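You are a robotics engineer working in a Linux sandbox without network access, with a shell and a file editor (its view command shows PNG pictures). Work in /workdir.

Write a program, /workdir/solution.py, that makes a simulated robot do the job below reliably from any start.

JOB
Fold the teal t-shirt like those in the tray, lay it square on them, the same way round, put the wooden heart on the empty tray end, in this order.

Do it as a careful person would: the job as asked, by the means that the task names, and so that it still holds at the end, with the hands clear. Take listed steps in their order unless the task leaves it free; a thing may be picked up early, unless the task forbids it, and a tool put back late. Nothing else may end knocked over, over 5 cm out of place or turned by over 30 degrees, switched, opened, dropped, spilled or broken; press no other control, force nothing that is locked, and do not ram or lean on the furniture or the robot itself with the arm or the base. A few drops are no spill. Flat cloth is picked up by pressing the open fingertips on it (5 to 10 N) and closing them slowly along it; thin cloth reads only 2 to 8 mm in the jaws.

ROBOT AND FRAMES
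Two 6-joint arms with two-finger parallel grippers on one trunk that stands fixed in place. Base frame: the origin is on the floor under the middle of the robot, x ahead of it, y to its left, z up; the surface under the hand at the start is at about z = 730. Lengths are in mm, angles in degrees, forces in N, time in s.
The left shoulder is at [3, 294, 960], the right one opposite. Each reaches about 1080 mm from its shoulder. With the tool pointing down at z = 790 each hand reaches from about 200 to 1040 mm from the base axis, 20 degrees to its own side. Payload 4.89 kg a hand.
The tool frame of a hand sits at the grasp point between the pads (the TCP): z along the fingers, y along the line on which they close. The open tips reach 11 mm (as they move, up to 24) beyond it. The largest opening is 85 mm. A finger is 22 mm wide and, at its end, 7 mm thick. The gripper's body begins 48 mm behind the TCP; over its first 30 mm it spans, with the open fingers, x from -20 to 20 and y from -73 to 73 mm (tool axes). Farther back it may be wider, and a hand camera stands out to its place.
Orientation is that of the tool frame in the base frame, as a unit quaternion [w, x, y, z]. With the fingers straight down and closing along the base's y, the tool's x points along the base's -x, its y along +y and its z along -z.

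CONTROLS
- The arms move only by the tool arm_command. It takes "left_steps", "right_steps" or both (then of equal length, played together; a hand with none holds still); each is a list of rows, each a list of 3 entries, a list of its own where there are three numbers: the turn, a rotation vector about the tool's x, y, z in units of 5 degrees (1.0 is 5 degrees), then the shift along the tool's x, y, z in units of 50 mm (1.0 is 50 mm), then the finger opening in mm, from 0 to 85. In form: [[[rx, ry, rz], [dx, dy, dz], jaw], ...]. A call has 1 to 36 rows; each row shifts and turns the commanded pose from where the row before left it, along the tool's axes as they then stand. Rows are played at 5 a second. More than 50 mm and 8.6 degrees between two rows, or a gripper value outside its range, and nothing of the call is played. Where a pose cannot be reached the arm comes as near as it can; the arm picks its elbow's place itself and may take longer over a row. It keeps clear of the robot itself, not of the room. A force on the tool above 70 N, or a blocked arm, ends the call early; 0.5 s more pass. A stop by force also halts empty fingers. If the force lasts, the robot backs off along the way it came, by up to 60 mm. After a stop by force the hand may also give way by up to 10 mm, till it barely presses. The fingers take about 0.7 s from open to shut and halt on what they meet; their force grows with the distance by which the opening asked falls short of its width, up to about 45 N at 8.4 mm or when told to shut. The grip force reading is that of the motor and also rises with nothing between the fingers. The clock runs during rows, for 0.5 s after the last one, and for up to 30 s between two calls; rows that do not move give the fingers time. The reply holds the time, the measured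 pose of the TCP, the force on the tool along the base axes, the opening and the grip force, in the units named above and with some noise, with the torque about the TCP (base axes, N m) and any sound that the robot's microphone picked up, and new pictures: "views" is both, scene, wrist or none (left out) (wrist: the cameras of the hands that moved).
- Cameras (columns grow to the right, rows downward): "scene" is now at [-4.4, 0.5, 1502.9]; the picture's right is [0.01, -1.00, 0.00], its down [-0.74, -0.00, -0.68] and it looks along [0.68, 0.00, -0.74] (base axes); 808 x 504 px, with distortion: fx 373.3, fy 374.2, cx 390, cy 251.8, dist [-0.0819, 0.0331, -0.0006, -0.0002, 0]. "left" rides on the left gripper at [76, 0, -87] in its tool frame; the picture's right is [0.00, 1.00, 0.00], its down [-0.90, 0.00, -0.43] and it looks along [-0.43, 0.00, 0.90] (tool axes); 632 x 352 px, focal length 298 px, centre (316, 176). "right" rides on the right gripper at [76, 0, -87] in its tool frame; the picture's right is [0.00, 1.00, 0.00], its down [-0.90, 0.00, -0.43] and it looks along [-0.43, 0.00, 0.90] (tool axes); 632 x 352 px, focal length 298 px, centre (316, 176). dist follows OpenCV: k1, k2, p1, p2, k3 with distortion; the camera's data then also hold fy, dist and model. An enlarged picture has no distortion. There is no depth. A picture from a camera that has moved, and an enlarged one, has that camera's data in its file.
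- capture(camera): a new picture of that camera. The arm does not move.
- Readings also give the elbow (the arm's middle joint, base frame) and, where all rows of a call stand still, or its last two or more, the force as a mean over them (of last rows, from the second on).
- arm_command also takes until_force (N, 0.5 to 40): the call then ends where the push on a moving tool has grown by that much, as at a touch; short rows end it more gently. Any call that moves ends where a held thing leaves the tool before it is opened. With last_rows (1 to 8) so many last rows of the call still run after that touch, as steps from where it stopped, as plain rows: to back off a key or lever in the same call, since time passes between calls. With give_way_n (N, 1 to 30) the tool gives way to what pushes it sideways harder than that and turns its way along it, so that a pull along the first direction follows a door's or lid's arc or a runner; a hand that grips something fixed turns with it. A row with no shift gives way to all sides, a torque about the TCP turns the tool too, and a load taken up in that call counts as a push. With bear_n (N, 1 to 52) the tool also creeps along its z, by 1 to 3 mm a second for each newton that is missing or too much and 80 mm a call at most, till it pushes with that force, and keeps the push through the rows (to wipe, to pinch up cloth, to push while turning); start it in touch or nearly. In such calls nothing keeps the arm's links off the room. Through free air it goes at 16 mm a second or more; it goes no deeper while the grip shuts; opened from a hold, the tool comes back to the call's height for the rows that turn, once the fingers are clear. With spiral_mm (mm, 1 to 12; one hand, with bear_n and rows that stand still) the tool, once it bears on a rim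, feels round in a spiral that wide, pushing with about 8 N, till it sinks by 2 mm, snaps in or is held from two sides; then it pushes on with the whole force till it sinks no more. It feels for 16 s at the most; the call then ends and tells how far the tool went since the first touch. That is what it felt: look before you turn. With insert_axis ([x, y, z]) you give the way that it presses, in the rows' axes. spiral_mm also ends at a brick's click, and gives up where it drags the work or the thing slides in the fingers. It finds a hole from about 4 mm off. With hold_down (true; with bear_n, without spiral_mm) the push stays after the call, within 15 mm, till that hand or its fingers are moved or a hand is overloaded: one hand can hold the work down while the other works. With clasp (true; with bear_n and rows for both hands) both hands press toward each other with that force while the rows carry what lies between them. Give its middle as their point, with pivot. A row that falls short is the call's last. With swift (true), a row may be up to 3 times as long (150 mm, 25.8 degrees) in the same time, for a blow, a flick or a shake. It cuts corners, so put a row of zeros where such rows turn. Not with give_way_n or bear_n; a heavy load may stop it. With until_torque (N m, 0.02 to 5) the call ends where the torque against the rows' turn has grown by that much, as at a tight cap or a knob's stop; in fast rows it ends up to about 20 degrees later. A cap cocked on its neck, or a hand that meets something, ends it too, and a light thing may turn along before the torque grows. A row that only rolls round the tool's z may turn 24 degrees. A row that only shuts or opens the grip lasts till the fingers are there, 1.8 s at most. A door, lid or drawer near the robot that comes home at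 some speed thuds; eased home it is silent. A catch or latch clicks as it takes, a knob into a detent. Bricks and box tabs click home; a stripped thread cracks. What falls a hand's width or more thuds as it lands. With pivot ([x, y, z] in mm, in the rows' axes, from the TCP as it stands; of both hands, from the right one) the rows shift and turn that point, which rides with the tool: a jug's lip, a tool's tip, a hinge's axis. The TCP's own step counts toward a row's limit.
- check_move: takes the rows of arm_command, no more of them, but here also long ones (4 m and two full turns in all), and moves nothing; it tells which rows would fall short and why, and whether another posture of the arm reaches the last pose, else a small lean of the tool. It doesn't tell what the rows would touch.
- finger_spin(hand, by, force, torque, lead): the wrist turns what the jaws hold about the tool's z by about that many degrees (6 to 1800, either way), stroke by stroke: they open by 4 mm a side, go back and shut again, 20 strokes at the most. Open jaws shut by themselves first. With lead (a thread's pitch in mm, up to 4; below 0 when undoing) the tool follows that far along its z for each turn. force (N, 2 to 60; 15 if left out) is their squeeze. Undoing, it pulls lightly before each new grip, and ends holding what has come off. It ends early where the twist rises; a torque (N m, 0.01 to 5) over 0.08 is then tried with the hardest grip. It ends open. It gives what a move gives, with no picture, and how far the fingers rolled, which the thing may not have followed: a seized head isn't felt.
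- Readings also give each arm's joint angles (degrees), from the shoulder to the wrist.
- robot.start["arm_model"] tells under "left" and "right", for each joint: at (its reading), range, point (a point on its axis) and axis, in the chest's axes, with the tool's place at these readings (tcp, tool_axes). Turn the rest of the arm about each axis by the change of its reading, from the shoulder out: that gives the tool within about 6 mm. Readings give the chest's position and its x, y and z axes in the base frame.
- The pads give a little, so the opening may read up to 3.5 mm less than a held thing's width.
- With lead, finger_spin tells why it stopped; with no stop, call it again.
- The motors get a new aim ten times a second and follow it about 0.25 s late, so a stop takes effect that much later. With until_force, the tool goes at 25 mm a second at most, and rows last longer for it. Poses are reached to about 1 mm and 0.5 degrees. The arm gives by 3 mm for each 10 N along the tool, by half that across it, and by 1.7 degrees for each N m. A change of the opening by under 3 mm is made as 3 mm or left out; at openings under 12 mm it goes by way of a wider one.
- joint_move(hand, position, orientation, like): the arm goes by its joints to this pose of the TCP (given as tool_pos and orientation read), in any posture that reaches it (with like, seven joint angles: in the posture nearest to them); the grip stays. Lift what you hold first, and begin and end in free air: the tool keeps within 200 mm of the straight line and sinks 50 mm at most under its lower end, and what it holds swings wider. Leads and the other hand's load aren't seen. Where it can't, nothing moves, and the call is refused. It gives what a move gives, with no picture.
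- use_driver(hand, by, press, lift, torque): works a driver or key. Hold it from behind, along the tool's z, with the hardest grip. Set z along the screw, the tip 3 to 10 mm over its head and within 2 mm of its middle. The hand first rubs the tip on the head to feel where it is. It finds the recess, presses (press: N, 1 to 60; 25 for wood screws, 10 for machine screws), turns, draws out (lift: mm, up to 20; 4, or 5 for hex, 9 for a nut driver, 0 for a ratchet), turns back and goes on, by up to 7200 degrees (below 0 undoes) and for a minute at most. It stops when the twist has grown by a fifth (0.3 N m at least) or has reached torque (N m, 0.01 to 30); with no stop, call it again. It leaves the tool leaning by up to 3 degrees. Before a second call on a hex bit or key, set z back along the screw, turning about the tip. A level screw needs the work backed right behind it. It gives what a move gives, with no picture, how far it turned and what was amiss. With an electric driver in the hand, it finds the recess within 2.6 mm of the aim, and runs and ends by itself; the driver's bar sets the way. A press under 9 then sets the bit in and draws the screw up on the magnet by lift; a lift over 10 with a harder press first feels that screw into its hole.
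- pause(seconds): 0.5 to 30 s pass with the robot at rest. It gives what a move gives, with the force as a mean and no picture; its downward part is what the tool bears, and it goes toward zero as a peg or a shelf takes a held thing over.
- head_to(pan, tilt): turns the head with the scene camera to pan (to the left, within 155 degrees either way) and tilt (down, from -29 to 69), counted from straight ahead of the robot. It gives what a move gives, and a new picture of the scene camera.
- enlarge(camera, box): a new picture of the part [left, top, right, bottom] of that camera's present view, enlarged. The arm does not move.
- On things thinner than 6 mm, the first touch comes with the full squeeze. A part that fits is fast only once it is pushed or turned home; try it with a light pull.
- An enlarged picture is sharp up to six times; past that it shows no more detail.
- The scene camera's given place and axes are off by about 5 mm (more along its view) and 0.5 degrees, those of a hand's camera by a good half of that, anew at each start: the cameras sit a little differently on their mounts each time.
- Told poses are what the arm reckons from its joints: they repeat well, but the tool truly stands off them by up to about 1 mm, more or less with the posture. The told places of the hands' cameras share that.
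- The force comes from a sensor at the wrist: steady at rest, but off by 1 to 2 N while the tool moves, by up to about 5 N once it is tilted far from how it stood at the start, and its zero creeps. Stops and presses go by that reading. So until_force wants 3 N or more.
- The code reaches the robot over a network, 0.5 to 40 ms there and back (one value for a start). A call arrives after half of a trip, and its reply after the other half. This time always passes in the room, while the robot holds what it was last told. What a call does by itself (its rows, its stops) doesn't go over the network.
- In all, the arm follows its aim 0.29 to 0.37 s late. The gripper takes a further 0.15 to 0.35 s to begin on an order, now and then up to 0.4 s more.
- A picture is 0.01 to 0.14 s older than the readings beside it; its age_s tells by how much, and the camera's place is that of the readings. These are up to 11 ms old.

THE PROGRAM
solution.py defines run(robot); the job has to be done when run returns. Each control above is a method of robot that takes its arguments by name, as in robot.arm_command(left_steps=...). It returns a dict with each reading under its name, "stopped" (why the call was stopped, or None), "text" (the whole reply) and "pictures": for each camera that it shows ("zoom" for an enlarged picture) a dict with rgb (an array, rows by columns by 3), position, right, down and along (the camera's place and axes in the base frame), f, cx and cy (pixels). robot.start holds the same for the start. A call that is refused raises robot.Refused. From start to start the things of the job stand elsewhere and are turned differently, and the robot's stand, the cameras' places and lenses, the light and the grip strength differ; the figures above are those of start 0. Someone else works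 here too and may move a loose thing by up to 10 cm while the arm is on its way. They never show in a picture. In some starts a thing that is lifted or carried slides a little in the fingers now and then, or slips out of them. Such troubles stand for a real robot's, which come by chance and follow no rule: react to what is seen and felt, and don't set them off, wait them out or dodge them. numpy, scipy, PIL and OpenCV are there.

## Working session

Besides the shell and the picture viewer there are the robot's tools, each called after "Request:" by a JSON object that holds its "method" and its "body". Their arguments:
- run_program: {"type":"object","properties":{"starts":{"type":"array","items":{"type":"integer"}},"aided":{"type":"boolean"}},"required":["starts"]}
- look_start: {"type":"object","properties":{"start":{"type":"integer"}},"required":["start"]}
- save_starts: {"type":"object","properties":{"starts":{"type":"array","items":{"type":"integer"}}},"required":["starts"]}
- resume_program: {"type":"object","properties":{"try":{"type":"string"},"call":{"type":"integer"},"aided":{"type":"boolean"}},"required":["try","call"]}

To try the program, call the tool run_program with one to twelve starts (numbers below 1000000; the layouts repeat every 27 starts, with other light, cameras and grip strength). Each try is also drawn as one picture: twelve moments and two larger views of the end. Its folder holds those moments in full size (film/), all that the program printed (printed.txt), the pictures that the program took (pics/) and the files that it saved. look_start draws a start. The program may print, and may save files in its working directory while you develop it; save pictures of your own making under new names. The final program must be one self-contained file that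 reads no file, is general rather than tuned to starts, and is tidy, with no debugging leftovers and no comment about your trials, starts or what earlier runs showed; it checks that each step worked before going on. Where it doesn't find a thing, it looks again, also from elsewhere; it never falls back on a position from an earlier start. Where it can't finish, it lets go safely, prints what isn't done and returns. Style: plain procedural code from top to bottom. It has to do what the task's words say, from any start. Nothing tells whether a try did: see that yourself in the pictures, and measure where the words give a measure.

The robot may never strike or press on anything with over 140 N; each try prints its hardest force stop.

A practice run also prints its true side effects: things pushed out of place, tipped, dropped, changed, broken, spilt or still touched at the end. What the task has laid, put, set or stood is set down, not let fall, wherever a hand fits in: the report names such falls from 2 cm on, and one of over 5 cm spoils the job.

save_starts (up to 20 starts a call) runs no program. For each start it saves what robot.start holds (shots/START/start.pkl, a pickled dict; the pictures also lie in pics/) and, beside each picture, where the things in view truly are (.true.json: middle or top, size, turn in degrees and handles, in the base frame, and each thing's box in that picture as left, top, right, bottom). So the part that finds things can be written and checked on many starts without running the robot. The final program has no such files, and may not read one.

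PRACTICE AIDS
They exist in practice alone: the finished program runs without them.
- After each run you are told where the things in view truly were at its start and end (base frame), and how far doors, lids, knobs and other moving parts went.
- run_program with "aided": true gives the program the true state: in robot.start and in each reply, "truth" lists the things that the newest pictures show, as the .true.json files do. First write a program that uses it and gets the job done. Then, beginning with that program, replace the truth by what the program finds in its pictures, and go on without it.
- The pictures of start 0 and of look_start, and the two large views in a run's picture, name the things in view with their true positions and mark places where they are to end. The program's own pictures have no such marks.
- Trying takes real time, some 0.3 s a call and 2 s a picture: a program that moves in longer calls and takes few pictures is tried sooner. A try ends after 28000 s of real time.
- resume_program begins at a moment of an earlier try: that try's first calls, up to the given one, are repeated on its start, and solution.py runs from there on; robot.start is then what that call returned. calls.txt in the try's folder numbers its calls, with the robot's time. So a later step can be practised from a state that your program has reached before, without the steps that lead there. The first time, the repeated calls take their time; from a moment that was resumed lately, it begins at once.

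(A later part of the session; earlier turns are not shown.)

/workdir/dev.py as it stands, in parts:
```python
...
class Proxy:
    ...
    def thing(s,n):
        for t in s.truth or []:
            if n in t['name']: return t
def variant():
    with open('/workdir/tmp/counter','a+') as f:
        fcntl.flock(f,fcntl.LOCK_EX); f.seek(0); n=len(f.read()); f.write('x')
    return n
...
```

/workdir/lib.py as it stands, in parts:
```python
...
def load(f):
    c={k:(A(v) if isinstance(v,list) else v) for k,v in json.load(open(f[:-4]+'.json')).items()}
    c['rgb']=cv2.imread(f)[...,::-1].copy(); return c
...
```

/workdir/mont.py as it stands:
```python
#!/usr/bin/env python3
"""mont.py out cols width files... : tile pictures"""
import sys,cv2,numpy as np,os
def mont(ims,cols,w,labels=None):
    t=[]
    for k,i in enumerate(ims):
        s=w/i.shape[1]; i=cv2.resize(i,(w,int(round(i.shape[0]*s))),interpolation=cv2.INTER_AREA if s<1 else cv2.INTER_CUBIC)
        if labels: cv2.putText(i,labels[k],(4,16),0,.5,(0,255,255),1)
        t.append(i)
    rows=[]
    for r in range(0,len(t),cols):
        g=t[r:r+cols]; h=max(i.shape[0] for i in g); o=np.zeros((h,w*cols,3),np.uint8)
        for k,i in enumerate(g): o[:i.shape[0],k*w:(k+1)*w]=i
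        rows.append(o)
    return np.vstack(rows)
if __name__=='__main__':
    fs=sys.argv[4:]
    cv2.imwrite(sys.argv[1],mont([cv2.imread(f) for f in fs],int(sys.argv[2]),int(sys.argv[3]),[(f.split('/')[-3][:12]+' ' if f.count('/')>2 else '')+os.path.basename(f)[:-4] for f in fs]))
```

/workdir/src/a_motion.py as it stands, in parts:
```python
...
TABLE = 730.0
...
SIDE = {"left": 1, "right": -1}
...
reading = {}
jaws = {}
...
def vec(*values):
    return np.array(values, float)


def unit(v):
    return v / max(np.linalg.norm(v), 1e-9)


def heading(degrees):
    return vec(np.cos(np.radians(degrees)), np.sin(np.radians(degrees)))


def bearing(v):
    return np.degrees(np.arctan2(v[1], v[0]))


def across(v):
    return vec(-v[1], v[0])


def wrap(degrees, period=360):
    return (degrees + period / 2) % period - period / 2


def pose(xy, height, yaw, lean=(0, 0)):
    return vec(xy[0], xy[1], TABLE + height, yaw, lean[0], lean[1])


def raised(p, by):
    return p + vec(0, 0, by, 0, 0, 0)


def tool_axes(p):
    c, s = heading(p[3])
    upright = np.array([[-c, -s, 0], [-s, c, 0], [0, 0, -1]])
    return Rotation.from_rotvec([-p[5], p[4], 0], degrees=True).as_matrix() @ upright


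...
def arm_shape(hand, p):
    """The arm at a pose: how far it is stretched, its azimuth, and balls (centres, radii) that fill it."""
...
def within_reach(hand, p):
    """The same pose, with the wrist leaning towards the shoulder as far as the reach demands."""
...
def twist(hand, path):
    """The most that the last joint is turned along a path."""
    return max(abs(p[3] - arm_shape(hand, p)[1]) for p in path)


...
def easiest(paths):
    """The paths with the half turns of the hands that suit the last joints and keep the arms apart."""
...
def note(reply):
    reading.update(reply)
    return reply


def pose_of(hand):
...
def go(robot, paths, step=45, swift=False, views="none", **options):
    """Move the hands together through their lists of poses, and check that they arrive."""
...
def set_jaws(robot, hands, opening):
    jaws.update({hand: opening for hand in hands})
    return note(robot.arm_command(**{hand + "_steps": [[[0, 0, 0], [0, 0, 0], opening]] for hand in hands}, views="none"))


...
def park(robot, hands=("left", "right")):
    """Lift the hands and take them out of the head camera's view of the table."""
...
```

View /workdir/tmp/a.png

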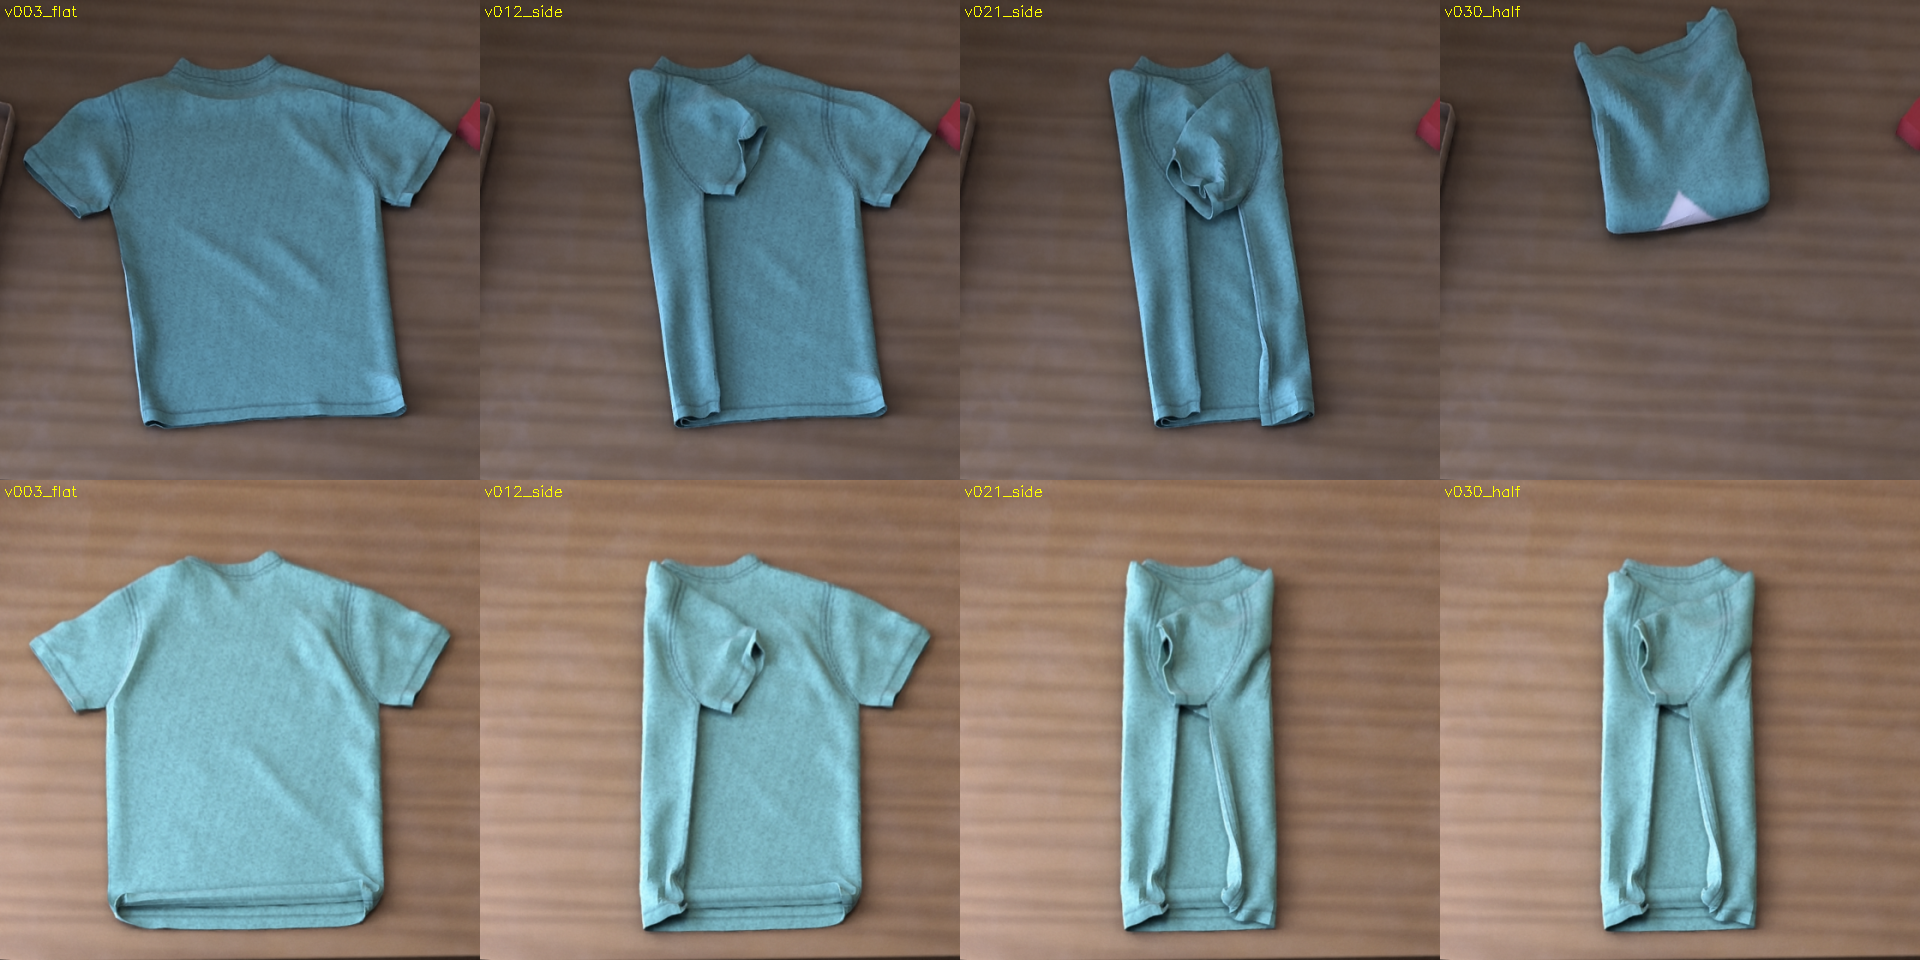

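```bash
cd /workdir; cat > tmp/lay.py <<'EOF'
import json,glob,sys,pickle
sys.path.insert(0,'/workdir'); import lib
exec(open('/workdir/src/a_motion.py').read())
np.set_printoptions(suppress=True,precision=0,linewidth=200)
for s in range(27):
    T={}
    for f in glob.glob(f'shots/{s}/pics/*.true.json'):
        for t in json.load(open(f))['things']: T[t['name']]=t
    e=T.get('empty tray end'); 
    if not e: print(s,'none',list(T)); continue
    d=heading(e['yaw']+90); c=vec(*e['top'][:2])+175*d
    p=T.get('folded purple t-shirt')
    far=c+114*d
    r=[within_reach('left',pose(far-d*k,h,90+bearing(d)))[4:] for k,h in((0,290),(50,270),(100,230),(229,55))]
    ex=[arm_shape('left',within_reach('left',pose(far-d*k,h,90+bearing(d))))[0] for k,h in((0,290),(50,270))]
    print(s,c,p and np.array(p['centre'][:2]),round(bearing(d)),[round(np.linalg.norm(q)) for q in r],np.array(ex),'heart',np.array(T['wooden heart']['centre'][:2]) if 'wooden heart' in T else None,'shirt',np.array(T['teal t-shirt']['centre'][:2]),'goal',np.array(e['top'][:2]))
EOF
python3 tmp/lay.py; python3 mont.py tmp/a.png 3 632 runs/009_start1/pics/0{50,52,62,70,72}_right.png runs/009_start1/pics/072_scene.png
```

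```text
0 [782. 377.] None -8 [2, 0, 0, 0] [786. 742.] heart [ 857. -383.] shirt [ 612. -378.] goal [609. 401.]
1 [698. 395.] [696. 390.] -13 [0, 0, 0, 0] [717. 663.] heart [ 789. -288.] shirt [ 632. -300.] goal [527. 434.]
2 [866. 743.] None 11 [30, 18, 6, 0] [788. 788.] heart [879.  70.] shirt [687.  16.] goal [694. 710.]
3 [845. 378.] None 12 [14, 2, 0, 0] [782. 789.] heart [ 912. -408.] shirt [ 708. -404.] goal [674. 342.]
4 [853. 377.] None -17 [16, 4, 0, 0] [780. 787.] heart [ 962. -384.] shirt [ 634. -352.] goal [686. 428.]
5 [806. 424.] None -3 [6, 0, 0, 0] [787. 763.] heart [ 887. -326.] shirt [ 662. -310.] goal [631. 433.]
6 [770. 430.] None 18 [0, 0, 0, 0] [780. 728.] heart [ 822. -398.] shirt [ 641. -301.] goal [604. 376.]
7 [781. 361.] [781. 355.] -10 [2, 0, 0, 0] [786. 742.] heart [ 935. -370.] shirt [ 595. -366.] goal [609. 391.]
8 [815. 376.] [814. 370.] -2 [8, 0, 0, 0] [787. 772.] heart [ 908. -304.] shirt [ 670. -368.] goal [640. 382.]
9 [800. 392.] None 21 [4, 0, 0, 0] [785. 754.] heart [ 816. -322.] shirt [ 572. -428.] goal [637. 329.]
10 [959. 426.] None 4 [38, 26, 12, 0] [787. 781.] heart [ 953. -296.] shirt [ 743. -332.] goal [784. 414.]
11 [725. 286.] [725. 281.] 1 [0, 0, 0, 0] [753. 699.] heart [ 891. -476.] shirt [ 650. -374.] goal [550. 283.]
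12 [776. 276.] None 14 [2, 0, 0, 0] [784. 743.] heart [ 763. -520.] shirt [ 588. -504.] goal [606. 234.]
13 [701. 625.] None -8 [0, 0, 0, 0] [741. 690.] heart [ 749. -183.] shirt [ 576. -175.] goal [528. 649.]
14 [850. 743.] None 6 [26, 16, 4, 0] [789. 782.] heart [862. -54.] shirt [653. -23.] goal [676. 725.]
15 [754. 324.] None 4 [0, 0, 0, 0] [773. 719.] heart [ 849. -413.] shirt [ 526. -475.] goal [579. 312.]
16 [792. 390.] [794. 386.] 18 [2, 0, 0, 0] [790. 747.] heart [ 812. -326.] shirt [ 578. -393.] goal [626. 336.]
17 [688. 360.] None 11 [0, 0, 0, 0] [708. 655.] heart [ 866. -484.] shirt [ 694. -420.] goal [516. 327.]
18 [815. 473.] None -17 [8, 0, 0, 0] [782. 770.] heart [ 899. -314.] shirt [ 686. -274.] goal [648. 524.]
19 [825. 506.] None 19 [10, 0, 0, 0] [788. 784.] heart [ 893. -223.] shirt [ 766. -310.] goal [660. 449.]
20 [849. 428.] [848. 424.] -9 [14, 4, 0, 0] [786. 782.] heart [ 874. -349.] shirt [ 725. -312.] goal [676. 455.]
21 [800. 254.] None -2 [8, 0, 0, 0] [787. 773.] heart [ 719. -484.] shirt [ 533. -512.] goal [625. 260.]
22 [715. 469.] [715. 466.] 12 [0, 0, 0, 0] [735. 681.] heart [ 864. -274.] shirt [ 687. -240.] goal [544. 433.]
23 [650. 431.] [650. 426.] -2 [0, 0, 0, 0] [675. 621.] heart [ 781. -272.] shirt [ 513. -324.] goal [475. 437.]
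24 [852. 413.] None -3 [16, 4, 0, 0] [781. 786.] heart [ 916. -290.] shirt [ 624. -357.] goal [677. 422.]
25 [675. 405.] [673. 400.] -14 [0, 0, 0, 0] [695. 642.] heart [ 741. -274.] shirt [ 548. -358.] goal [505. 447.]
26 [905. 444.] None 19 [24, 14, 2, 0] [790. 784.] heart [ 934. -317.] shirt [ 615. -368.] goal [740. 387.]
```

View /workdir/tmp/a.png

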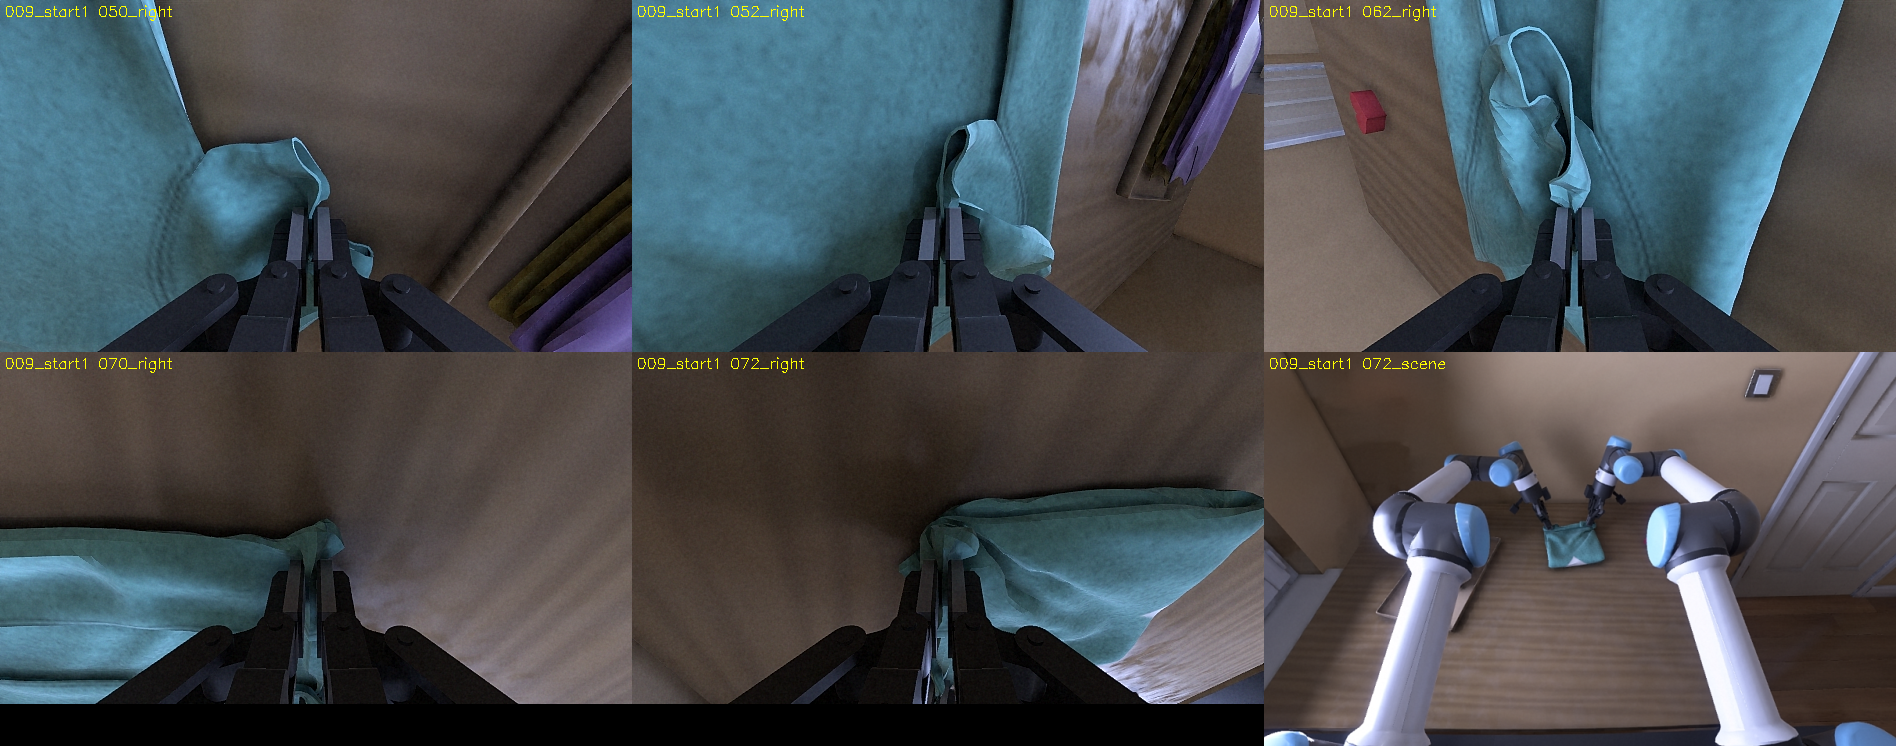

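```bash
cd /workdir && cat > src/b_vision.py <<'EOF'

# ---------------------------------------------------------------- pictures

CELL = 2.0
MAP_CORNER = vec(1300, 1150)
MAP_SHAPE = (580, 950)
FREE_ROWS = 195


def to_table(cells):
    return MAP_CORNER - CELL * np.asarray(cells, float)


def to_cells(xy):
    return (MAP_CORNER - np.asarray(xy)) / CELL


def points_of(mask):
    return to_table(np.argwhere(mask))


def project(picture, points):
    d = np.asarray(points, float) - picture["position"]
    depth = np.maximum(d @ picture["along"], 1e-3)
    x, y = d @ picture["right"] / depth, d @ picture["down"] / depth
    if picture.get("dist") is not None:
        k1, k2, p1, p2, k3 = picture["dist"]
        r2 = np.minimum(x * x + y * y, 4)
        gain = 1 + k1 * r2 + k2 * r2 ** 2 + k3 * r2 ** 3
        x, y = x * gain + 2 * p1 * x * y + p2 * (r2 + 2 * x * x), y * gain + p1 * (r2 + 2 * y * y) + 2 * p2 * x * y
    return np.stack([picture["f"] * x + picture["cx"], picture.get("fy", picture["f"]) * y + picture["cy"]], -1)


def from_above(picture, height, rows=None):
    """A map of the plane at that height over the table: log colours, their two ratios, and what is in view."""
    xy = to_table(np.moveaxis(np.indices(MAP_SHAPE), 0, -1))
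    pixels = project(picture, np.dstack([xy, np.full(MAP_SHAPE, TABLE + height)])).astype(np.float32)
    image = cv2.GaussianBlur(picture["rgb"][:rows].astype(np.float32), (0, 0), 0.8)
    seen = (pixels >= 0).all(2) & (pixels[..., 0] <= image.shape[1] - 1) & (pixels[..., 1] <= image.shape[0] - 1)
    logs = np.log(cv2.remap(image, pixels[..., 0], pixels[..., 1], cv2.INTER_LINEAR) * seen[..., None] + 4)
    return {"logs": logs, "green": logs[..., 1] - logs[..., 0], "blue": logs[..., 2] - logs[..., 1], "seen": seen}


def cleaned(mask, opening=3, closing=5):
    mask = cv2.morphologyEx(mask.astype(np.uint8), cv2.MORPH_OPEN, np.ones((opening, opening), np.uint8))
    return cv2.morphologyEx(mask, cv2.MORPH_CLOSE, np.ones((closing, closing), np.uint8)) > 0


def strongest(mask, weight, least_area):
    """The connected part of a mask with the largest sum of weights, or None."""
    count, labels, stats, _ = cv2.connectedComponentsWithStats(mask.astype(np.uint8))
    sums = np.bincount(labels.ravel(), np.maximum(weight, 0).ravel(), count)
    sums[0] = 0
    sums[stats[:, cv2.CC_STAT_AREA] * CELL ** 2 < least_area] = 0
    return labels == sums.argmax() if sums.max() > 0 else None


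def contour_of(mask):
    contours, _ = cv2.findContours(mask.astype(np.uint8), cv2.RETR_EXTERNAL, cv2.CHAIN_APPROX_NONE)
    return max(contours, key=len)


def filled(contour):
    return cv2.drawContours(np.zeros(MAP_SHAPE, np.uint8), [contour], -1, 1, cv2.FILLED) > 0


def with_print(view, cloth):
    """A garment's whole area, and the white print on it."""
    red, _, blue = np.moveaxis(view["logs"], -1, 0)
    white = (red > np.median(red[cloth]) + 0.3) & (blue > np.median(blue[cloth])) & (view["blue"] > -0.15) & ~cloth
    white = cleaned(white & filled(cv2.convexHull(contour_of(cloth))))
    return filled(contour_of(cleaned(cloth | white))), white


def teal_in(view):
    """The teal shirt's area and its print, or None."""
    green, blue = view["green"], view["blue"]
    cloth = strongest(cleaned((green > 0.1) & (blue < 0.6 * green + 0.03)), green - blue - 0.1, 1200)
    return None if cloth is None else with_print(view, cloth)


def purple_in(view):
    """The area of the pile's top shirt and its print, or None."""
    green, blue = view["green"], view["blue"]
    cloth = strongest(cleaned((green < -0.05) & (blue > 0.25)), blue - green - 0.45, 8000)
    return None if cloth is None else with_print(view, cloth)


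def rectangle(mask, along):
    """The middle, long axis (nearest to `along`), length and width of the rectangle that fits an area best."""
    points = points_of(mask)
    best = None
    for angle in np.arange(-35, 35.1, 1.0):
        axis = heading(bearing(along) + angle)
        low, high = np.percentile(points @ np.stack([axis, across(axis)], 1), [3, 97], axis=0)
        size = (high - low) / 0.94
        if best is None or size.prod() < best[2] * best[3]:
            best = ((low + high) / 2 @ np.stack([axis, across(axis)]), axis, *size)
    return best


def close_up(robot, middle, half):
    """An enlarged picture of the head camera round a place on the table."""
    whole = reading["scene"]
    corners = project(whole, [[middle[0] + a, middle[1] + b, TABLE] for a in (-half, half) for b in (-half, half)])
    size = vec(*whole["rgb"].shape[1::-1]) - 1
    box = np.clip([corners.min(0), corners.max(0)], 0, size).astype(int).ravel().tolist()
    return robot.enlarge(camera="scene", box=box)["pictures"]["zoom"]


def offset_seen(picture, area, place, height):
    """How far the cloth round a place lies from where `area` has it, by a hand camera, and the share that differs."""
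    view = from_above(picture, height, FREE_ROWS)
    found = teal_in(view)
    if found is None:
        return vec(0, 0), 1.0
    (r, c), half, search = to_cells(place).round().astype(int), 32, 13
    window = np.s_[r - half:r + half + 1, c - half:c + half + 1]
    seen = cv2.erode(view["seen"].astype(np.uint8), np.ones((5, 5), np.uint8))[window].astype(np.float32)
    wide = area[r - half - search:r + half + search + 1, c - half - search:c + half + search + 1].astype(np.float32)
    cloth = found[0][window] * seen
    differs = (cv2.matchTemplate(wide, seen - 2 * cloth, cv2.TM_CCORR) + cloth.sum()) / max(seen.sum(), 1)
    shifts = CELL * (np.moveaxis(np.indices(differs.shape), 0, -1) - search)
    best = np.unravel_index((differs + 4e-5 * (shifts ** 2).sum(2)).argmin(), differs.shape)
    return shifts[best], differs[best]

EOF
cat >> dev.py <<'EOF'
def show(view,masks=(),marks=(),box=None):
    im=np.ascontiguousarray(np.clip(np.exp(view['logs'])-4,0,255).astype(np.uint8)[...,::-1])
    for m,c in zip(masks,[(255,255,255),(0,0,255),(0,255,0),(255,0,255)]):
        if m is not None: cv2.drawContours(im,cv2.findContours(m.astype(np.uint8),cv2.RETR_LIST,cv2.CHAIN_APPROX_NONE)[0],-1,c,1)
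    for q in marks: cv2.circle(im,(int(round((1150-q[1])/2)),int(round((1300-q[0])/2))),2,(0,255,255),-1)
    if box is not None:
        r,c,h=int((1300-box[0])/2),int((1150-box[1])/2),int(box[2]/2); im=cv2.copyMakeBorder(im,h,h,h,h,0)[r:r+2*h,c:c+2*h]
    return im
EOF
cat > tmp/t1.py <<'EOF'
import sys; sys.path.insert(0,'/workdir')
from dev import *; from mont import mont
exec(open('src/a_motion.py').read()); exec(open('src/b_vision.py').read())
ims=[]
for d,z,n in(('009_start1','047','048'),('009_start1','057','058'),('009_start1','067','068'),('010_start20',0,0)):
    import glob
    if z==0:
        z=sorted(glob.glob(f'runs/{d}/pics/*zoom.png'))[0][-12:-9]; n='%03d'%(int(z)+1)
    v=from_above(lib.load(f'runs/{d}/pics/{z}_zoom.png'),5); area,w=teal_in(v)
    for h in SIDE:
        c=lib.load(f'runs/{d}/pics/{n}_{h}.png'); p=c['position']+76*vec(*unit(c['along'][:2]),0)
        t=time.time(); o,e=offset_seen(c,area,p[:2],5); print(d,h,o,round(e,3),time.time()-t)
        hv=from_above(c,5,FREE_ROWS); ims.append(show(hv,[teal_in(hv)[0],area],[p],(*p[:2],120)))
for s in range(0,24,3):
    import pickle
    c=pickle.load(open(f'shots/{s}/start.pkl','rb'))['pictures']['scene']; v=from_above(c,44); f=purple_in(v)
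    if f is None: print(s,'none'); continue
    m=points_of(f[0]).mean(0); r=rectangle(f[0],unit(m-points_of(f[1]).mean(0)) if f[1].any() else vec(1,0)); print(s,r[0],round(bearing(r[1])),np.array(r[2:]))
    ims.append(show(v,f,[r[0]],(*m,200)))
cv2.imwrite('tmp/a.png',mont(ims,8,240))
EOF
python3 tmp/t1.py; sed -n '50,55p' runs/009_start1/calls.txt
```

```text
009_start1 left [-6.  6.] 0.005 0.06394457817077637
009_start1 right [-8.  4.] 0.004 0.04406857490539551
009_start1 left [-6.  8.] 0.014 0.04569292068481445
009_start1 right [-12.  12.] 0.007 0.04624485969543457
009_start1 left [-8. 10.] 0.006 0.04856538772583008
009_start1 right [-4. 14.] 0.014 0.04602360725402832
010_start20 left [8. 0.] 0.005 0.04566645622253418
010_start20 right [ 8. -8.] 0.004 0.034586191177368164
0 [783. 366.] -6 [211. 184.]
3 [831. 357.] 14 [202. 169.]
6 [742. 406.] 17 [187. 163.]
9 [784. 384.] 22 [206. 169.]
12 [774. 266.] 15 [208. 172.]
15 [743. 320.] 6 [208. 174.]
18 [784. 462.] -15 [201. 179.]
21 [772. 235.] 0 [205. 172.]
50 123.1 s arm_command
51 124.2 s arm_command
52 126.8 s arm_command
53 126.9 s capture
54 126.9 s enlarge
55 129.0 s arm_command
```

View /workdir/tmp/a.png

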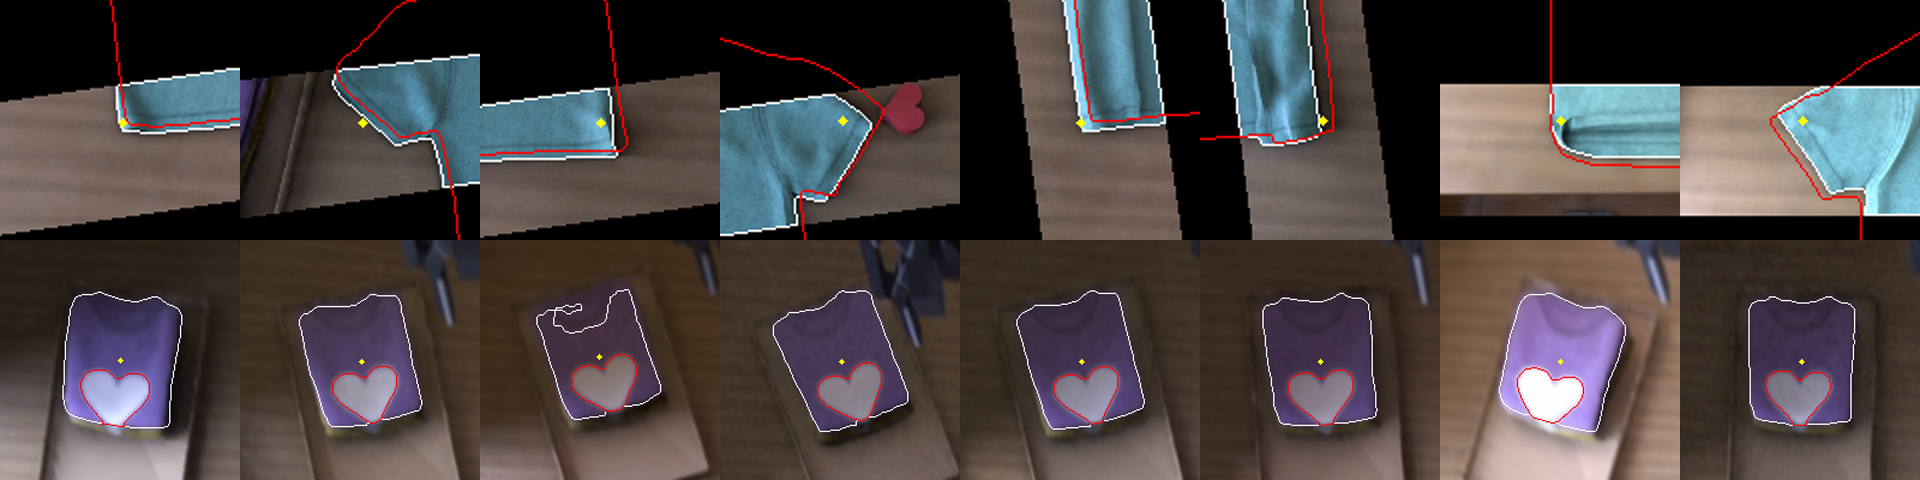

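```bash
cd /workdir && cat > exp.py <<'EOF'
import sys; sys.path.insert(0,'/workdir')
from dev import *
exec(open('/workdir/src/a_motion.py').read()); exec(open('/workdir/src/b_vision.py').read())
def pinch(robot,paths,outs,area,jaw=38,height=6,force=7,zz=8):
    jaws.update({h:jaw for h in paths})
    S={h:paths[h][0]+vec(*outs[h]*(jaw/2-2),0,0,0,0) for h in paths}
    r=go(robot,{h:[raised(S[h],130)] for h in paths},swift=True,views='wrist')
    O={}
    for h in paths:
        o,e=offset_seen(r['pictures'][h],area,S[h][:2],zz); print('offset',h,o,round(e,3)); O[h]=vec(*o,0,0,0,0); S[h]=S[h]+O[h]
    go(robot,{h:[raised(S[h],height+30),raised(S[h],height)] for h in paths})
    steps={}
    for h in paths:
        d=tool_axes(S[h]).T@vec(*-outs[h],0); js=[jaw,jaw*.75,jaw*.5,jaw*.25,0,0]
        steps[h+'_steps']=[[[0,0,0],list(d*k*(jaw/2-2)/4/50),float(j)] for j,k in zip(js,[0,0,1,1,1,1])]; jaws[h]=0
    note(robot.arm_command(**steps,bear_n=force,views='wrist'))
    return O
def assign(a,b,outs):
    best=None
    for L,R,o in((a,b,outs),(b,a,outs[::-1])):
        p=easiest({'left':L,'right':R}); g=min(map(arm_gap,p['left'],p['right'])); e=max(arm_shape(h,q)[0] for h in p for q in p[h])
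        sc=min(g,830-e)
        if best is None or sc>best[0]: best=(sc,p,dict(zip(SIDE,o)),g,e)
    print('gap',best[3],'ext',best[4]); return best[1],best[2]
def arc(p0,out,r,yaw,tilt,end,side=vec(0,0),k=.85):
    P=[]
    for f in np.linspace(0,1,7):
        P.append(pose(p0-out*r*(1-np.cos(f*np.pi)),k*r*np.sin(f*np.pi)+end*f,yaw,side-out*tilt*min(1,1.3*f)))
    return P
def leave(robot,hands,jaw=24):
    set_jaws(robot,hands,jaw)
    P={}
    for h in hands:
        p=pose_of(h); P[h]=[p+vec(*-tool_axes(p)[:,2]*45,0,0,0)]
    go(robot,P); park(robot,hands)
def see(robot,name,C,z,half=280):
    reading['scene']=robot.capture(camera='scene')['pictures']['scene']; v=from_above(close_up(robot,C,half),z); area,w=teal_in(v)
    cv2.imwrite(f'v{robot.n:03d}_{name}.png',show(v,[],[],(*C,half))); t=robot.thing('teal'); print('truth',t and {k:t[k] for k in('centre','corners','own_corners','neck','top_z')})
    return area,w
def over_pile(robot,C,name):
    jaws['left']=85
    r=go(robot,{'left':[pose(C-vec(30,0),380,0)]},swift=True,views='wrist'); c=r['pictures']['left']
    cv2.imwrite(f'v{robot.n:03d}_{name}.png',show(from_above(c,50),[],[],(*C,200))); return c
EOF
cat > solution.py <<'EOF'
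exec(open('/workdir/exp.py').read())
@logged
def run(robot):
    V=variant(); print('variant',V)
    note(robot.start); jaws.update(left=40,right=40)
    area,_=see(robot,'strip',vec(670,-30),10)
    M,a,L,W=rectangle(area,vec(1,0)); e=across(a); print(M,a,L,W)
    pts=points_of(area); s=(pts-M)@a; top,bot=np.percentile(s,99.7),np.percentile(s,1)-4; print(top,bot)
    if V%2==0:
        out=-a; g=bot+28; r=(top-22+bot)/2-g
    else:
        out=a; g=top-45; r=g-(top-22+bot)/2
    yaw=bearing(out)-90
    paths,outs=assign(*[arc(M+g*a+s*66*e,out,r,yaw,35,30,s*e*12) for s in(1,-1)],[out,out])
    O=pinch(robot,paths,outs,area,height=14,jaw=40 if V%2==0 else 46); O=sum(O.values())/2
    go(robot,{h:[q+O for q in p[1:]] for h,p in paths.items()},step=35,views='both')
    leave(robot,list(paths))
    area,_=see(robot,'half',vec(670,-30),15)
    M,a,L,W=rectangle(area,a); print(M,a,L,W)
    c=over_pile(robot,vec(696,390),'pile'); f=purple_in(from_above(c,44)); Cp,d,Lp,Wp=rectangle(f[0],vec(1,0)); print(Cp,bearing(d),Lp,Wp)
    out=out if V%2 else -a
    out=a if V%2 else -a
    g=M+out*(L/2-32); R=L-32
    near=Cp-d*(Lp/2-32+4)
    y0=bearing(out)-90; y1=y0+wrap(bearing(d)-bearing(a),360)+180
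    best=None
    for dy in(0,-360):
        lift=[pose(g-out*R*(1-np.cos(t)),R*np.sin(t)+10*(t>0),y0) for t in np.radians([0,25,50,80])]+[pose(g-out*R*.85,290,y0)]
        lay=[pose(near+d*x,46+z,y1+dy,-d*t) for x,z,t in((R,245,10),(R-5,R+5,12),(R*.72,R*.9,20),(R*.35,R*.62,30),(R*.1,R*.3,38),(0,20,40))]
        p=easiest({'left':lift+lay})['left']
        if best is None or twist('left',p)<twist('left',best): best=p
    print('twist',twist('left',best))
    O=pinch(robot,{'left':best},{'left':out},area,jaw=46,height=22,zz=15)['left']
    go(robot,{'left':[q+O for q in best[1:5]]},step=30,views='both')
    go(robot,{'left':best[5:6]},step=35,views='both')
    go(robot,{'left':best[6:9]},step=20,views='both')
    go(robot,{'left':best[9:]},step=20,views='both')
    leave(robot,['left'],30)
    see(robot,'laid',Cp,55,200); over_pile(robot,Cp,'final'); print(robot.truth)
EOF
rm -f tmp/counter
```

```text
(no output)
```

Request:
{"method": "resume_program", "body": {"try": "009_start1", "call": 52, "aided": true}}

```text
start 1: the program ran to its end; ended at 176 s after 25 calls; force stops 0; side effects: none; picture: runs/011_start1/film.png
truly, at the start (base frame, mm): teal t-shirt middle [632.0, -300.0, 763.0], its own corners (two of the hem, then the upper outer ends) [[564.0, -233.0, 732.0], [741.0, -245.0, 735.0], [700.0, -308.0, 731.0], [610.0, -299.0, 731.0]], the middle of its top edge [692.0, -329.0, 732.0], 18% lying open; wooden heart middle [789.0, -288.0, 739.0], turned -173.0 degrees; empty tray end top [527.0, 434.0, 734.0], turned -103.0 degrees; folded purple t-shirt middle [696.0, 390.0, 765.0], turned -102.0 degrees
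truly, at the end (base frame, mm): teal t-shirt middle [727.0, 376.0, 797.0], its own corners (two of the hem, then the upper outer ends) [[724.0, 363.0, 777.0], [750.0, 297.0, 777.0], [768.0, 366.0, 776.0], [753.0, 362.0, 804.0]], the middle of its top edge [789.0, 347.0, 779.0], 27% lying open; wooden heart middle [789.0, -288.0, 739.0], turned -173.0 degrees; empty tray end top [527.0, 434.0, 734.0], turned -103.0 degrees; folded purple t-shirt middle [696.0, 390.0, 765.0], turned -102.0 degrees; folded yellow t-shirt middle [706.0, 388.0, 744.0], turned -105.0 degrees; gift tray middle [649.0, 406.0, 738.0], turned -103.0 degrees
```

Request:
{"method": "resume_program", "body": {"try": "009_start1", "call": 52, "aided": true}}

```text
start 1: the program ran to its end; ended at 171 s after 25 calls; force stops 0; side effects: none; picture: runs/012_start1/film.png
truly, at the start (base frame, mm): teal t-shirt middle [632.0, -300.0, 763.0], its own corners (two of the hem, then the upper outer ends) [[564.0, -233.0, 732.0], [741.0, -245.0, 735.0], [700.0, -308.0, 731.0], [610.0, -299.0, 731.0]], the middle of its top edge [692.0, -329.0, 732.0], 18% lying open; wooden heart middle [789.0, -288.0, 739.0], turned -173.0 degrees; empty tray end top [527.0, 434.0, 734.0], turned -103.0 degrees; folded purple t-shirt middle [696.0, 390.0, 765.0], turned -102.0 degrees
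truly, at the end (base frame, mm): teal t-shirt middle [740.0, 381.0, 786.0], its own corners (two of the hem, then the upper outer ends) [[846.0, 398.0, 751.0], [821.0, 325.0, 751.0], [891.0, 325.0, 737.0], [715.0, 412.0, 809.0]], the middle of its top edge [715.0, 324.0, 786.0], 30% lying open; wooden heart middle [789.0, -288.0, 739.0], turned -173.0 degrees; empty tray end top [527.0, 434.0, 734.0], turned -103.0 degrees; folded purple t-shirt middle [696.0, 390.0, 765.0], turned -102.0 degrees; folded yellow t-shirt middle [706.0, 388.0, 744.0], turned -105.0 degrees; gift tray middle [649.0, 406.0, 738.0], turned -103.0 degrees
```

```bash
cd /workdir; for d in $(ls -d runs/011* runs/012*); do grep -v -e capture -e enlarge -e 'park<' $d/log.txt | cut -c1-330; done; python3 mont.py tmp/a.png 5 380 runs/011*/v*.png runs/012*/v*.png
```

```text
variant 0
truth {'centre': [670.0, -30.0, 737.0], 'corners': [[445.0, 34.0, 739.0], [456.0, -147.0, 743.0], [852.0, -95.0, 742.0], [845.0, 86.0, 734.0]], 'own_corners': [[447.0, -101.0, 736.0], [455.0, -18.0, 746.0], [781.0, -54.0, 751.0], [740.0, 6.0, 747.0]], 'neck': [861.0, -2.0, 732.0], 'top_z': 760.0}
[661. -42.] [1. 0.] 420.3703399625197 187.2514421366912
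215.4495312879783 -211.23035587801624
gap 36.47535660148455 ext 894.802889805293
#3 go<pinch<run t=129 |l [450.  -2. 882.] F[ 1. -1.  0.] w40.0 |r [ 472. -144.  882.] F[-1. -1.  0.] w39.6  
offset left [-6. 10.] 0.003
offset right [-2. 12.] 0.012
#4 go<pinch<run t=132 |l [446.   6. 768.] F[ 0. -1. -1.] w40.0 |r [ 473. -131.  768.] F[-1. -1.  1.] w39.6  
#5 pinch<run<g t=137 |l [464.   5. 759.] F[-2. -1.  8.] w1.9 |r [ 491. -125.  759.] F[-2. -1.  8.] w4.1  
#6 go<run<g t=141 |l [819.  68. 774.] F[-0. -1. -0.] w1.5 |r [837. -77. 780.] F[-2. -1.  1.] w3.3  
#7 set_jaws<leave<run t=143 |l [819.  68. 774.] F[-0. -1. -1.] w23.7 |r [836. -77. 780.] F[-2. -1. -0.] w24.4  
#8 go<leave<run t=144 |l [834.  85. 813.] F[-0. -1. -0.] w23.7 |r [848. -90. 821.] F[-2. -1.  0.] w24.4  
truth {'centre': [750.0, -17.0, 743.0], 'corners': [[645.0, 62.0, 750.0], [684.0, -120.0, 735.0], [852.0, -96.0, 740.0], [845.0, 86.0, 733.0]], 'own_corners': [[872.0, -39.0, 739.0], [834.0, 49.0, 747.0], [782.0, -55.0, 744.0], [742.0, 7.0, 745.0]], 'neck': [861.0, -2.0, 732.0], 'top_z': 778.0}
[767. -23.] [1. 0.] 214.7387235505106 193.767411017522
#12 go<over_pile<run t=149 |l [ 667.  390. 1134.] F[ 0. -0. -0.] w85.1  
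[688. 385.] -11.0 205.48155982862826 172.714418923391
twist 71.66685770476941
#13 go<pinch<run t=151 |l [672. -36. 885.] F[ 0. -1. -0.] w46.2  
offset left [-8.  0.] 0.013
#14 go<pinch<run t=154 |l [663. -36. 776.] F[ 0. -0. -0.] w46.2  
#15 pinch<run<g t=156 |l [684. -33. 762.] F[-1. -1.  2.] w3.7  
#16 go<run<g t=160 |l [ 834.  -11. 1042.] F[-0. -0. -2.] w3.7  
#17 go<run<g t=165 |l [ 790.  366. 1044.] F[ 0.  0. -1.] w3.3  
#18 go<run<g t=168 |l [665. 389. 911.] F[ 0.  1. -1.] w3.3  
#19 go<run<g t=170 |l [600. 402. 815.] F[ 1.  0. -1.] w3.3  
#20 set_jaws<leave<run t=171 |l [600. 402. 815.] F[ 0.  0. -1.] w30.3  
#21 go<leave<run t=172 |l [571. 407. 848.] F[ 0.  0. -2.] w30.3  
truth {'centre': [727.0, 376.0, 797.0], 'corners': [[610.0, 420.0, 796.0], [650.0, 295.0, 780.0], [814.0, 305.0, 782.0], [828.0, 460.0, 779.0]], 'own_corners': [[724.0, 363.0, 777.0], [750.0, 297.0, 777.0], [768.0, 366.0, 776.0], [753.0, 362.0, 804.0]], 'neck': [789.0, 347.0, 779.0], 'top_z': 834.0}
#25 go<over_pile<run t=176 |l [ 658.  386. 1131.] F[-0. -0. -1.] w85.1  
[{'name': 'teal t-shirt', 'centre': [727.0, 376.0, 797.0], 'corners': [[610.0, 420.0, 796.0], [650.0, 295.0, 780.0], [814.0, 305.0, 782.0], [828.0, 460.0, 779.0]], 'top_z': 834.0, 'own_corners': [[724.0, 363.0, 777.0], [750.0, 297.0, 777.0], [768.0, 366.0, 776.0], [753.0, 362.0, 804.0]], 'lies_open': 0.27, 'neck': [789.0, 347.0,
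real 206.42318415641785
variant 1
truth {'centre': [670.0, -30.0, 737.0], 'corners': [[445.0, 34.0, 739.0], [456.0, -147.0, 743.0], [852.0, -95.0, 742.0], [845.0, 86.0, 734.0]], 'own_corners': [[447.0, -101.0, 736.0], [455.0, -18.0, 746.0], [781.0, -54.0, 751.0], [740.0, 6.0, 747.0]], 'neck': [861.0, -2.0, 732.0], 'top_z': 760.0}
[661. -42.] [1. 0.] 420.4803849391903 187.2191258591639
215.42232943860049 -211.31646389291447
gap 36.47535660148458 ext 728.0209171072328
#3 go<pinch<run t=130 |l [838.  57. 884.] F[-0. -0. -1.] w45.9 |r [860. -82. 879.] F[-1. -1.  1.] w45.5  
offset left [-10.  10.] 0.018
offset right [-4. 12.] 0.017
#4 go<pinch<run t=131 |l [830.  69. 768.] F[ 0. -1. -1.] w45.9 |r [858. -70. 768.] F[-0. -1.  1.] w45.5  
#5 pinch<run<g t=133 |l [810.  63. 760.] F[2. 0. 6.] w4.8 |r [837. -73. 764.] F[-0. -1.  0.] w0.0  
#6 go<run<g t=138 |l [443.   8. 779.] F[ 1.  0. -2.] w4.4 |r [ 465. -130.  780.] F[1. 1. 2.] w0.0  
#7 set_jaws<leave<run t=139 |l [443.   8. 779.] F[ 1.  0. -1.] w24.4 |r [ 465. -130.  780.] F[1. 1. 2.] w24.1  
#8 go<leave<run t=140 |l [417.  12. 814.] F[ 1.  0. -1.] w24.4 |r [ 441. -143.  815.] F[0. 1. 1.] w24.1  
truth {'centre': [560.0, -21.0, 748.0], 'corners': [[437.0, 32.0, 744.0], [458.0, -155.0, 742.0], [657.0, -82.0, 745.0], [616.0, 71.0, 740.0]], 'own_corners': [[446.0, -107.0, 736.0], [448.0, -14.0, 744.0], [567.0, 5.0, 777.0], [553.0, -38.0, 746.0]], 'neck': [526.0, 53.0, 741.0], 'top_z': 788.0}
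[561. -42.] [1. 0.] 242.91340987791293 195.75659724414484
#12 go<over_pile<run t=144 |l [ 667.  390. 1132.] F[-0. -0. -0.] w85.1  
[687. 386.] -11.0 205.18315340564084 172.66955403708624
twist 72.34287060855857
#13 go<pinch<run t=146 |l [666.  -9. 885.] F[-0. -0.  0.] w46.2  
offset left [-26. -18.] 0.062
#14 go<pinch<run t=148 |l [640. -26. 776.] F[0. 0. 0.] w46.2  
#15 pinch<run<g t=150 |l [620. -33. 767.] F[2. 0. 4.] w6.7  
#16 go<run<g t=154 |l [ 448.  -88. 1042.] F[-0. -0. -1.] w4.1  
#17 go<run<g t=159 |l [ 816.  362. 1046.] F[ 0. -0. -1.] w4.1  
#18 go<run<g t=162 |l [674. 388. 928.] F[ 0.  1. -1.] w4.1  
#19 go<run<g t=164 |l [600. 403. 814.] F[ 1.  1. -1.] w4.1  
#20 set_jaws<leave<run t=166 |l [600. 403. 814.] F[ 1.  0. -1.] w30.0  
#21 go<leave<run t=167 |l [571. 408. 848.] F[ 1.  1. -2.] w30.0  
truth {'centre': [740.0, 381.0, 786.0], 'corners': [[608.0, 436.0, 801.0], [629.0, 306.0, 777.0], [901.0, 330.0, 732.0], [866.0, 454.0, 755.0]], 'own_corners': [[846.0, 398.0, 751.0], [821.0, 325.0, 751.0], [891.0, 325.0, 737.0], [715.0, 412.0, 809.0]], 'neck': [715.0, 324.0, 786.0], 'top_z': 824.0}
#25 go<over_pile<run t=171 |l [ 658.  385. 1130.] F[ 0. -0. -1.] w84.7  
[{'name': 'teal t-shirt', 'centre': [740.0, 381.0, 786.0], 'corners': [[608.0, 436.0, 801.0], [629.0, 306.0, 777.0], [901.0, 330.0, 732.0], [866.0, 454.0, 755.0]], 'top_z': 824.0, 'own_corners': [[846.0, 398.0, 751.0], [821.0, 325.0, 751.0], [891.0, 325.0, 737.0], [715.0, 412.0, 809.0]], 'lies_open': 0.3, 'neck': [715.0, 324.0, 
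real 215.39543843269348
```

View /workdir/tmp/a.png

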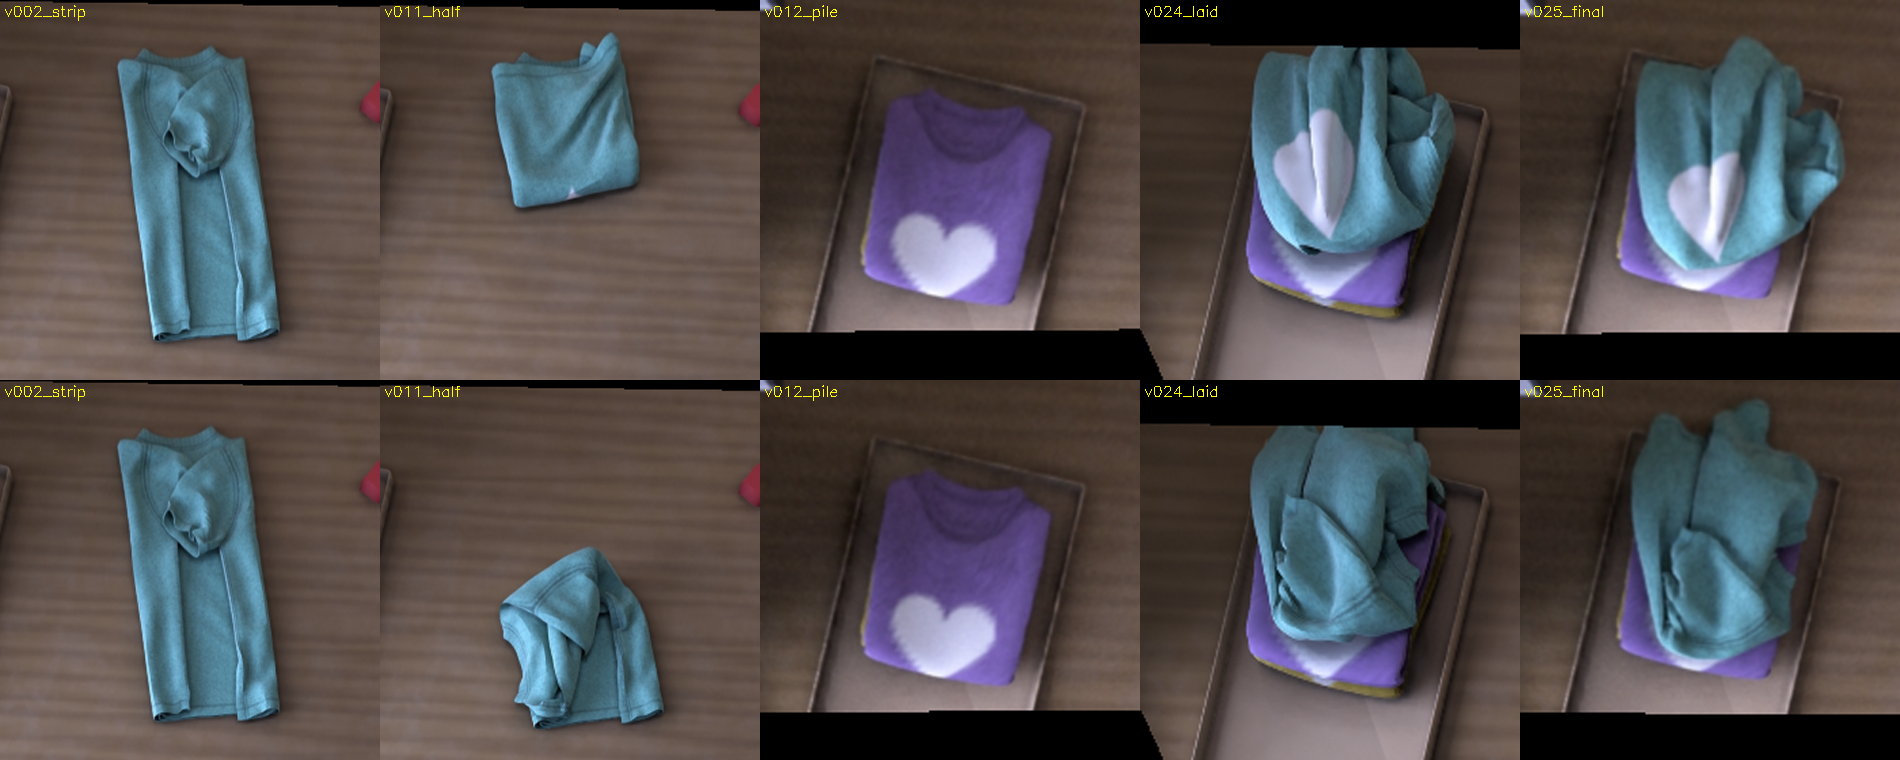

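```bash
cd /workdir; ls runs/011_start1/pics | grep png | tr '\n' ' '; python3 - <<'EOF'
import glob,cv2
from mont import mont
L=sorted(glob.glob('runs/011_start1/pics/*_left.png')); S=sorted(glob.glob('runs/011_start1/pics/*_scene.png'))
R=sorted(glob.glob('runs/012_start1/pics/*_right.png'))
f=L[4:10]+R[:2]
cv2.imwrite('tmp/a.png',mont([cv2.imread(x) for x in f]+[cv2.imread(x)[40:330,100:620] for x in S[-5:-1]],4,480))
EOF
```

```text
072_scene.png 073_zoom.png 074_left.png 074_right.png 076_left.png 076_right.png 078_left.png 078_right.png 078_scene.png 082_scene.png 083_zoom.png 084_left.png 085_left.png 087_left.png 089_left.png 089_scene.png 090_left.png 090_scene.png 091_left.png 091_scene.png 092_left.png 092_scene.png 096_scene.png 097_zoom.png 098_left.png 
```

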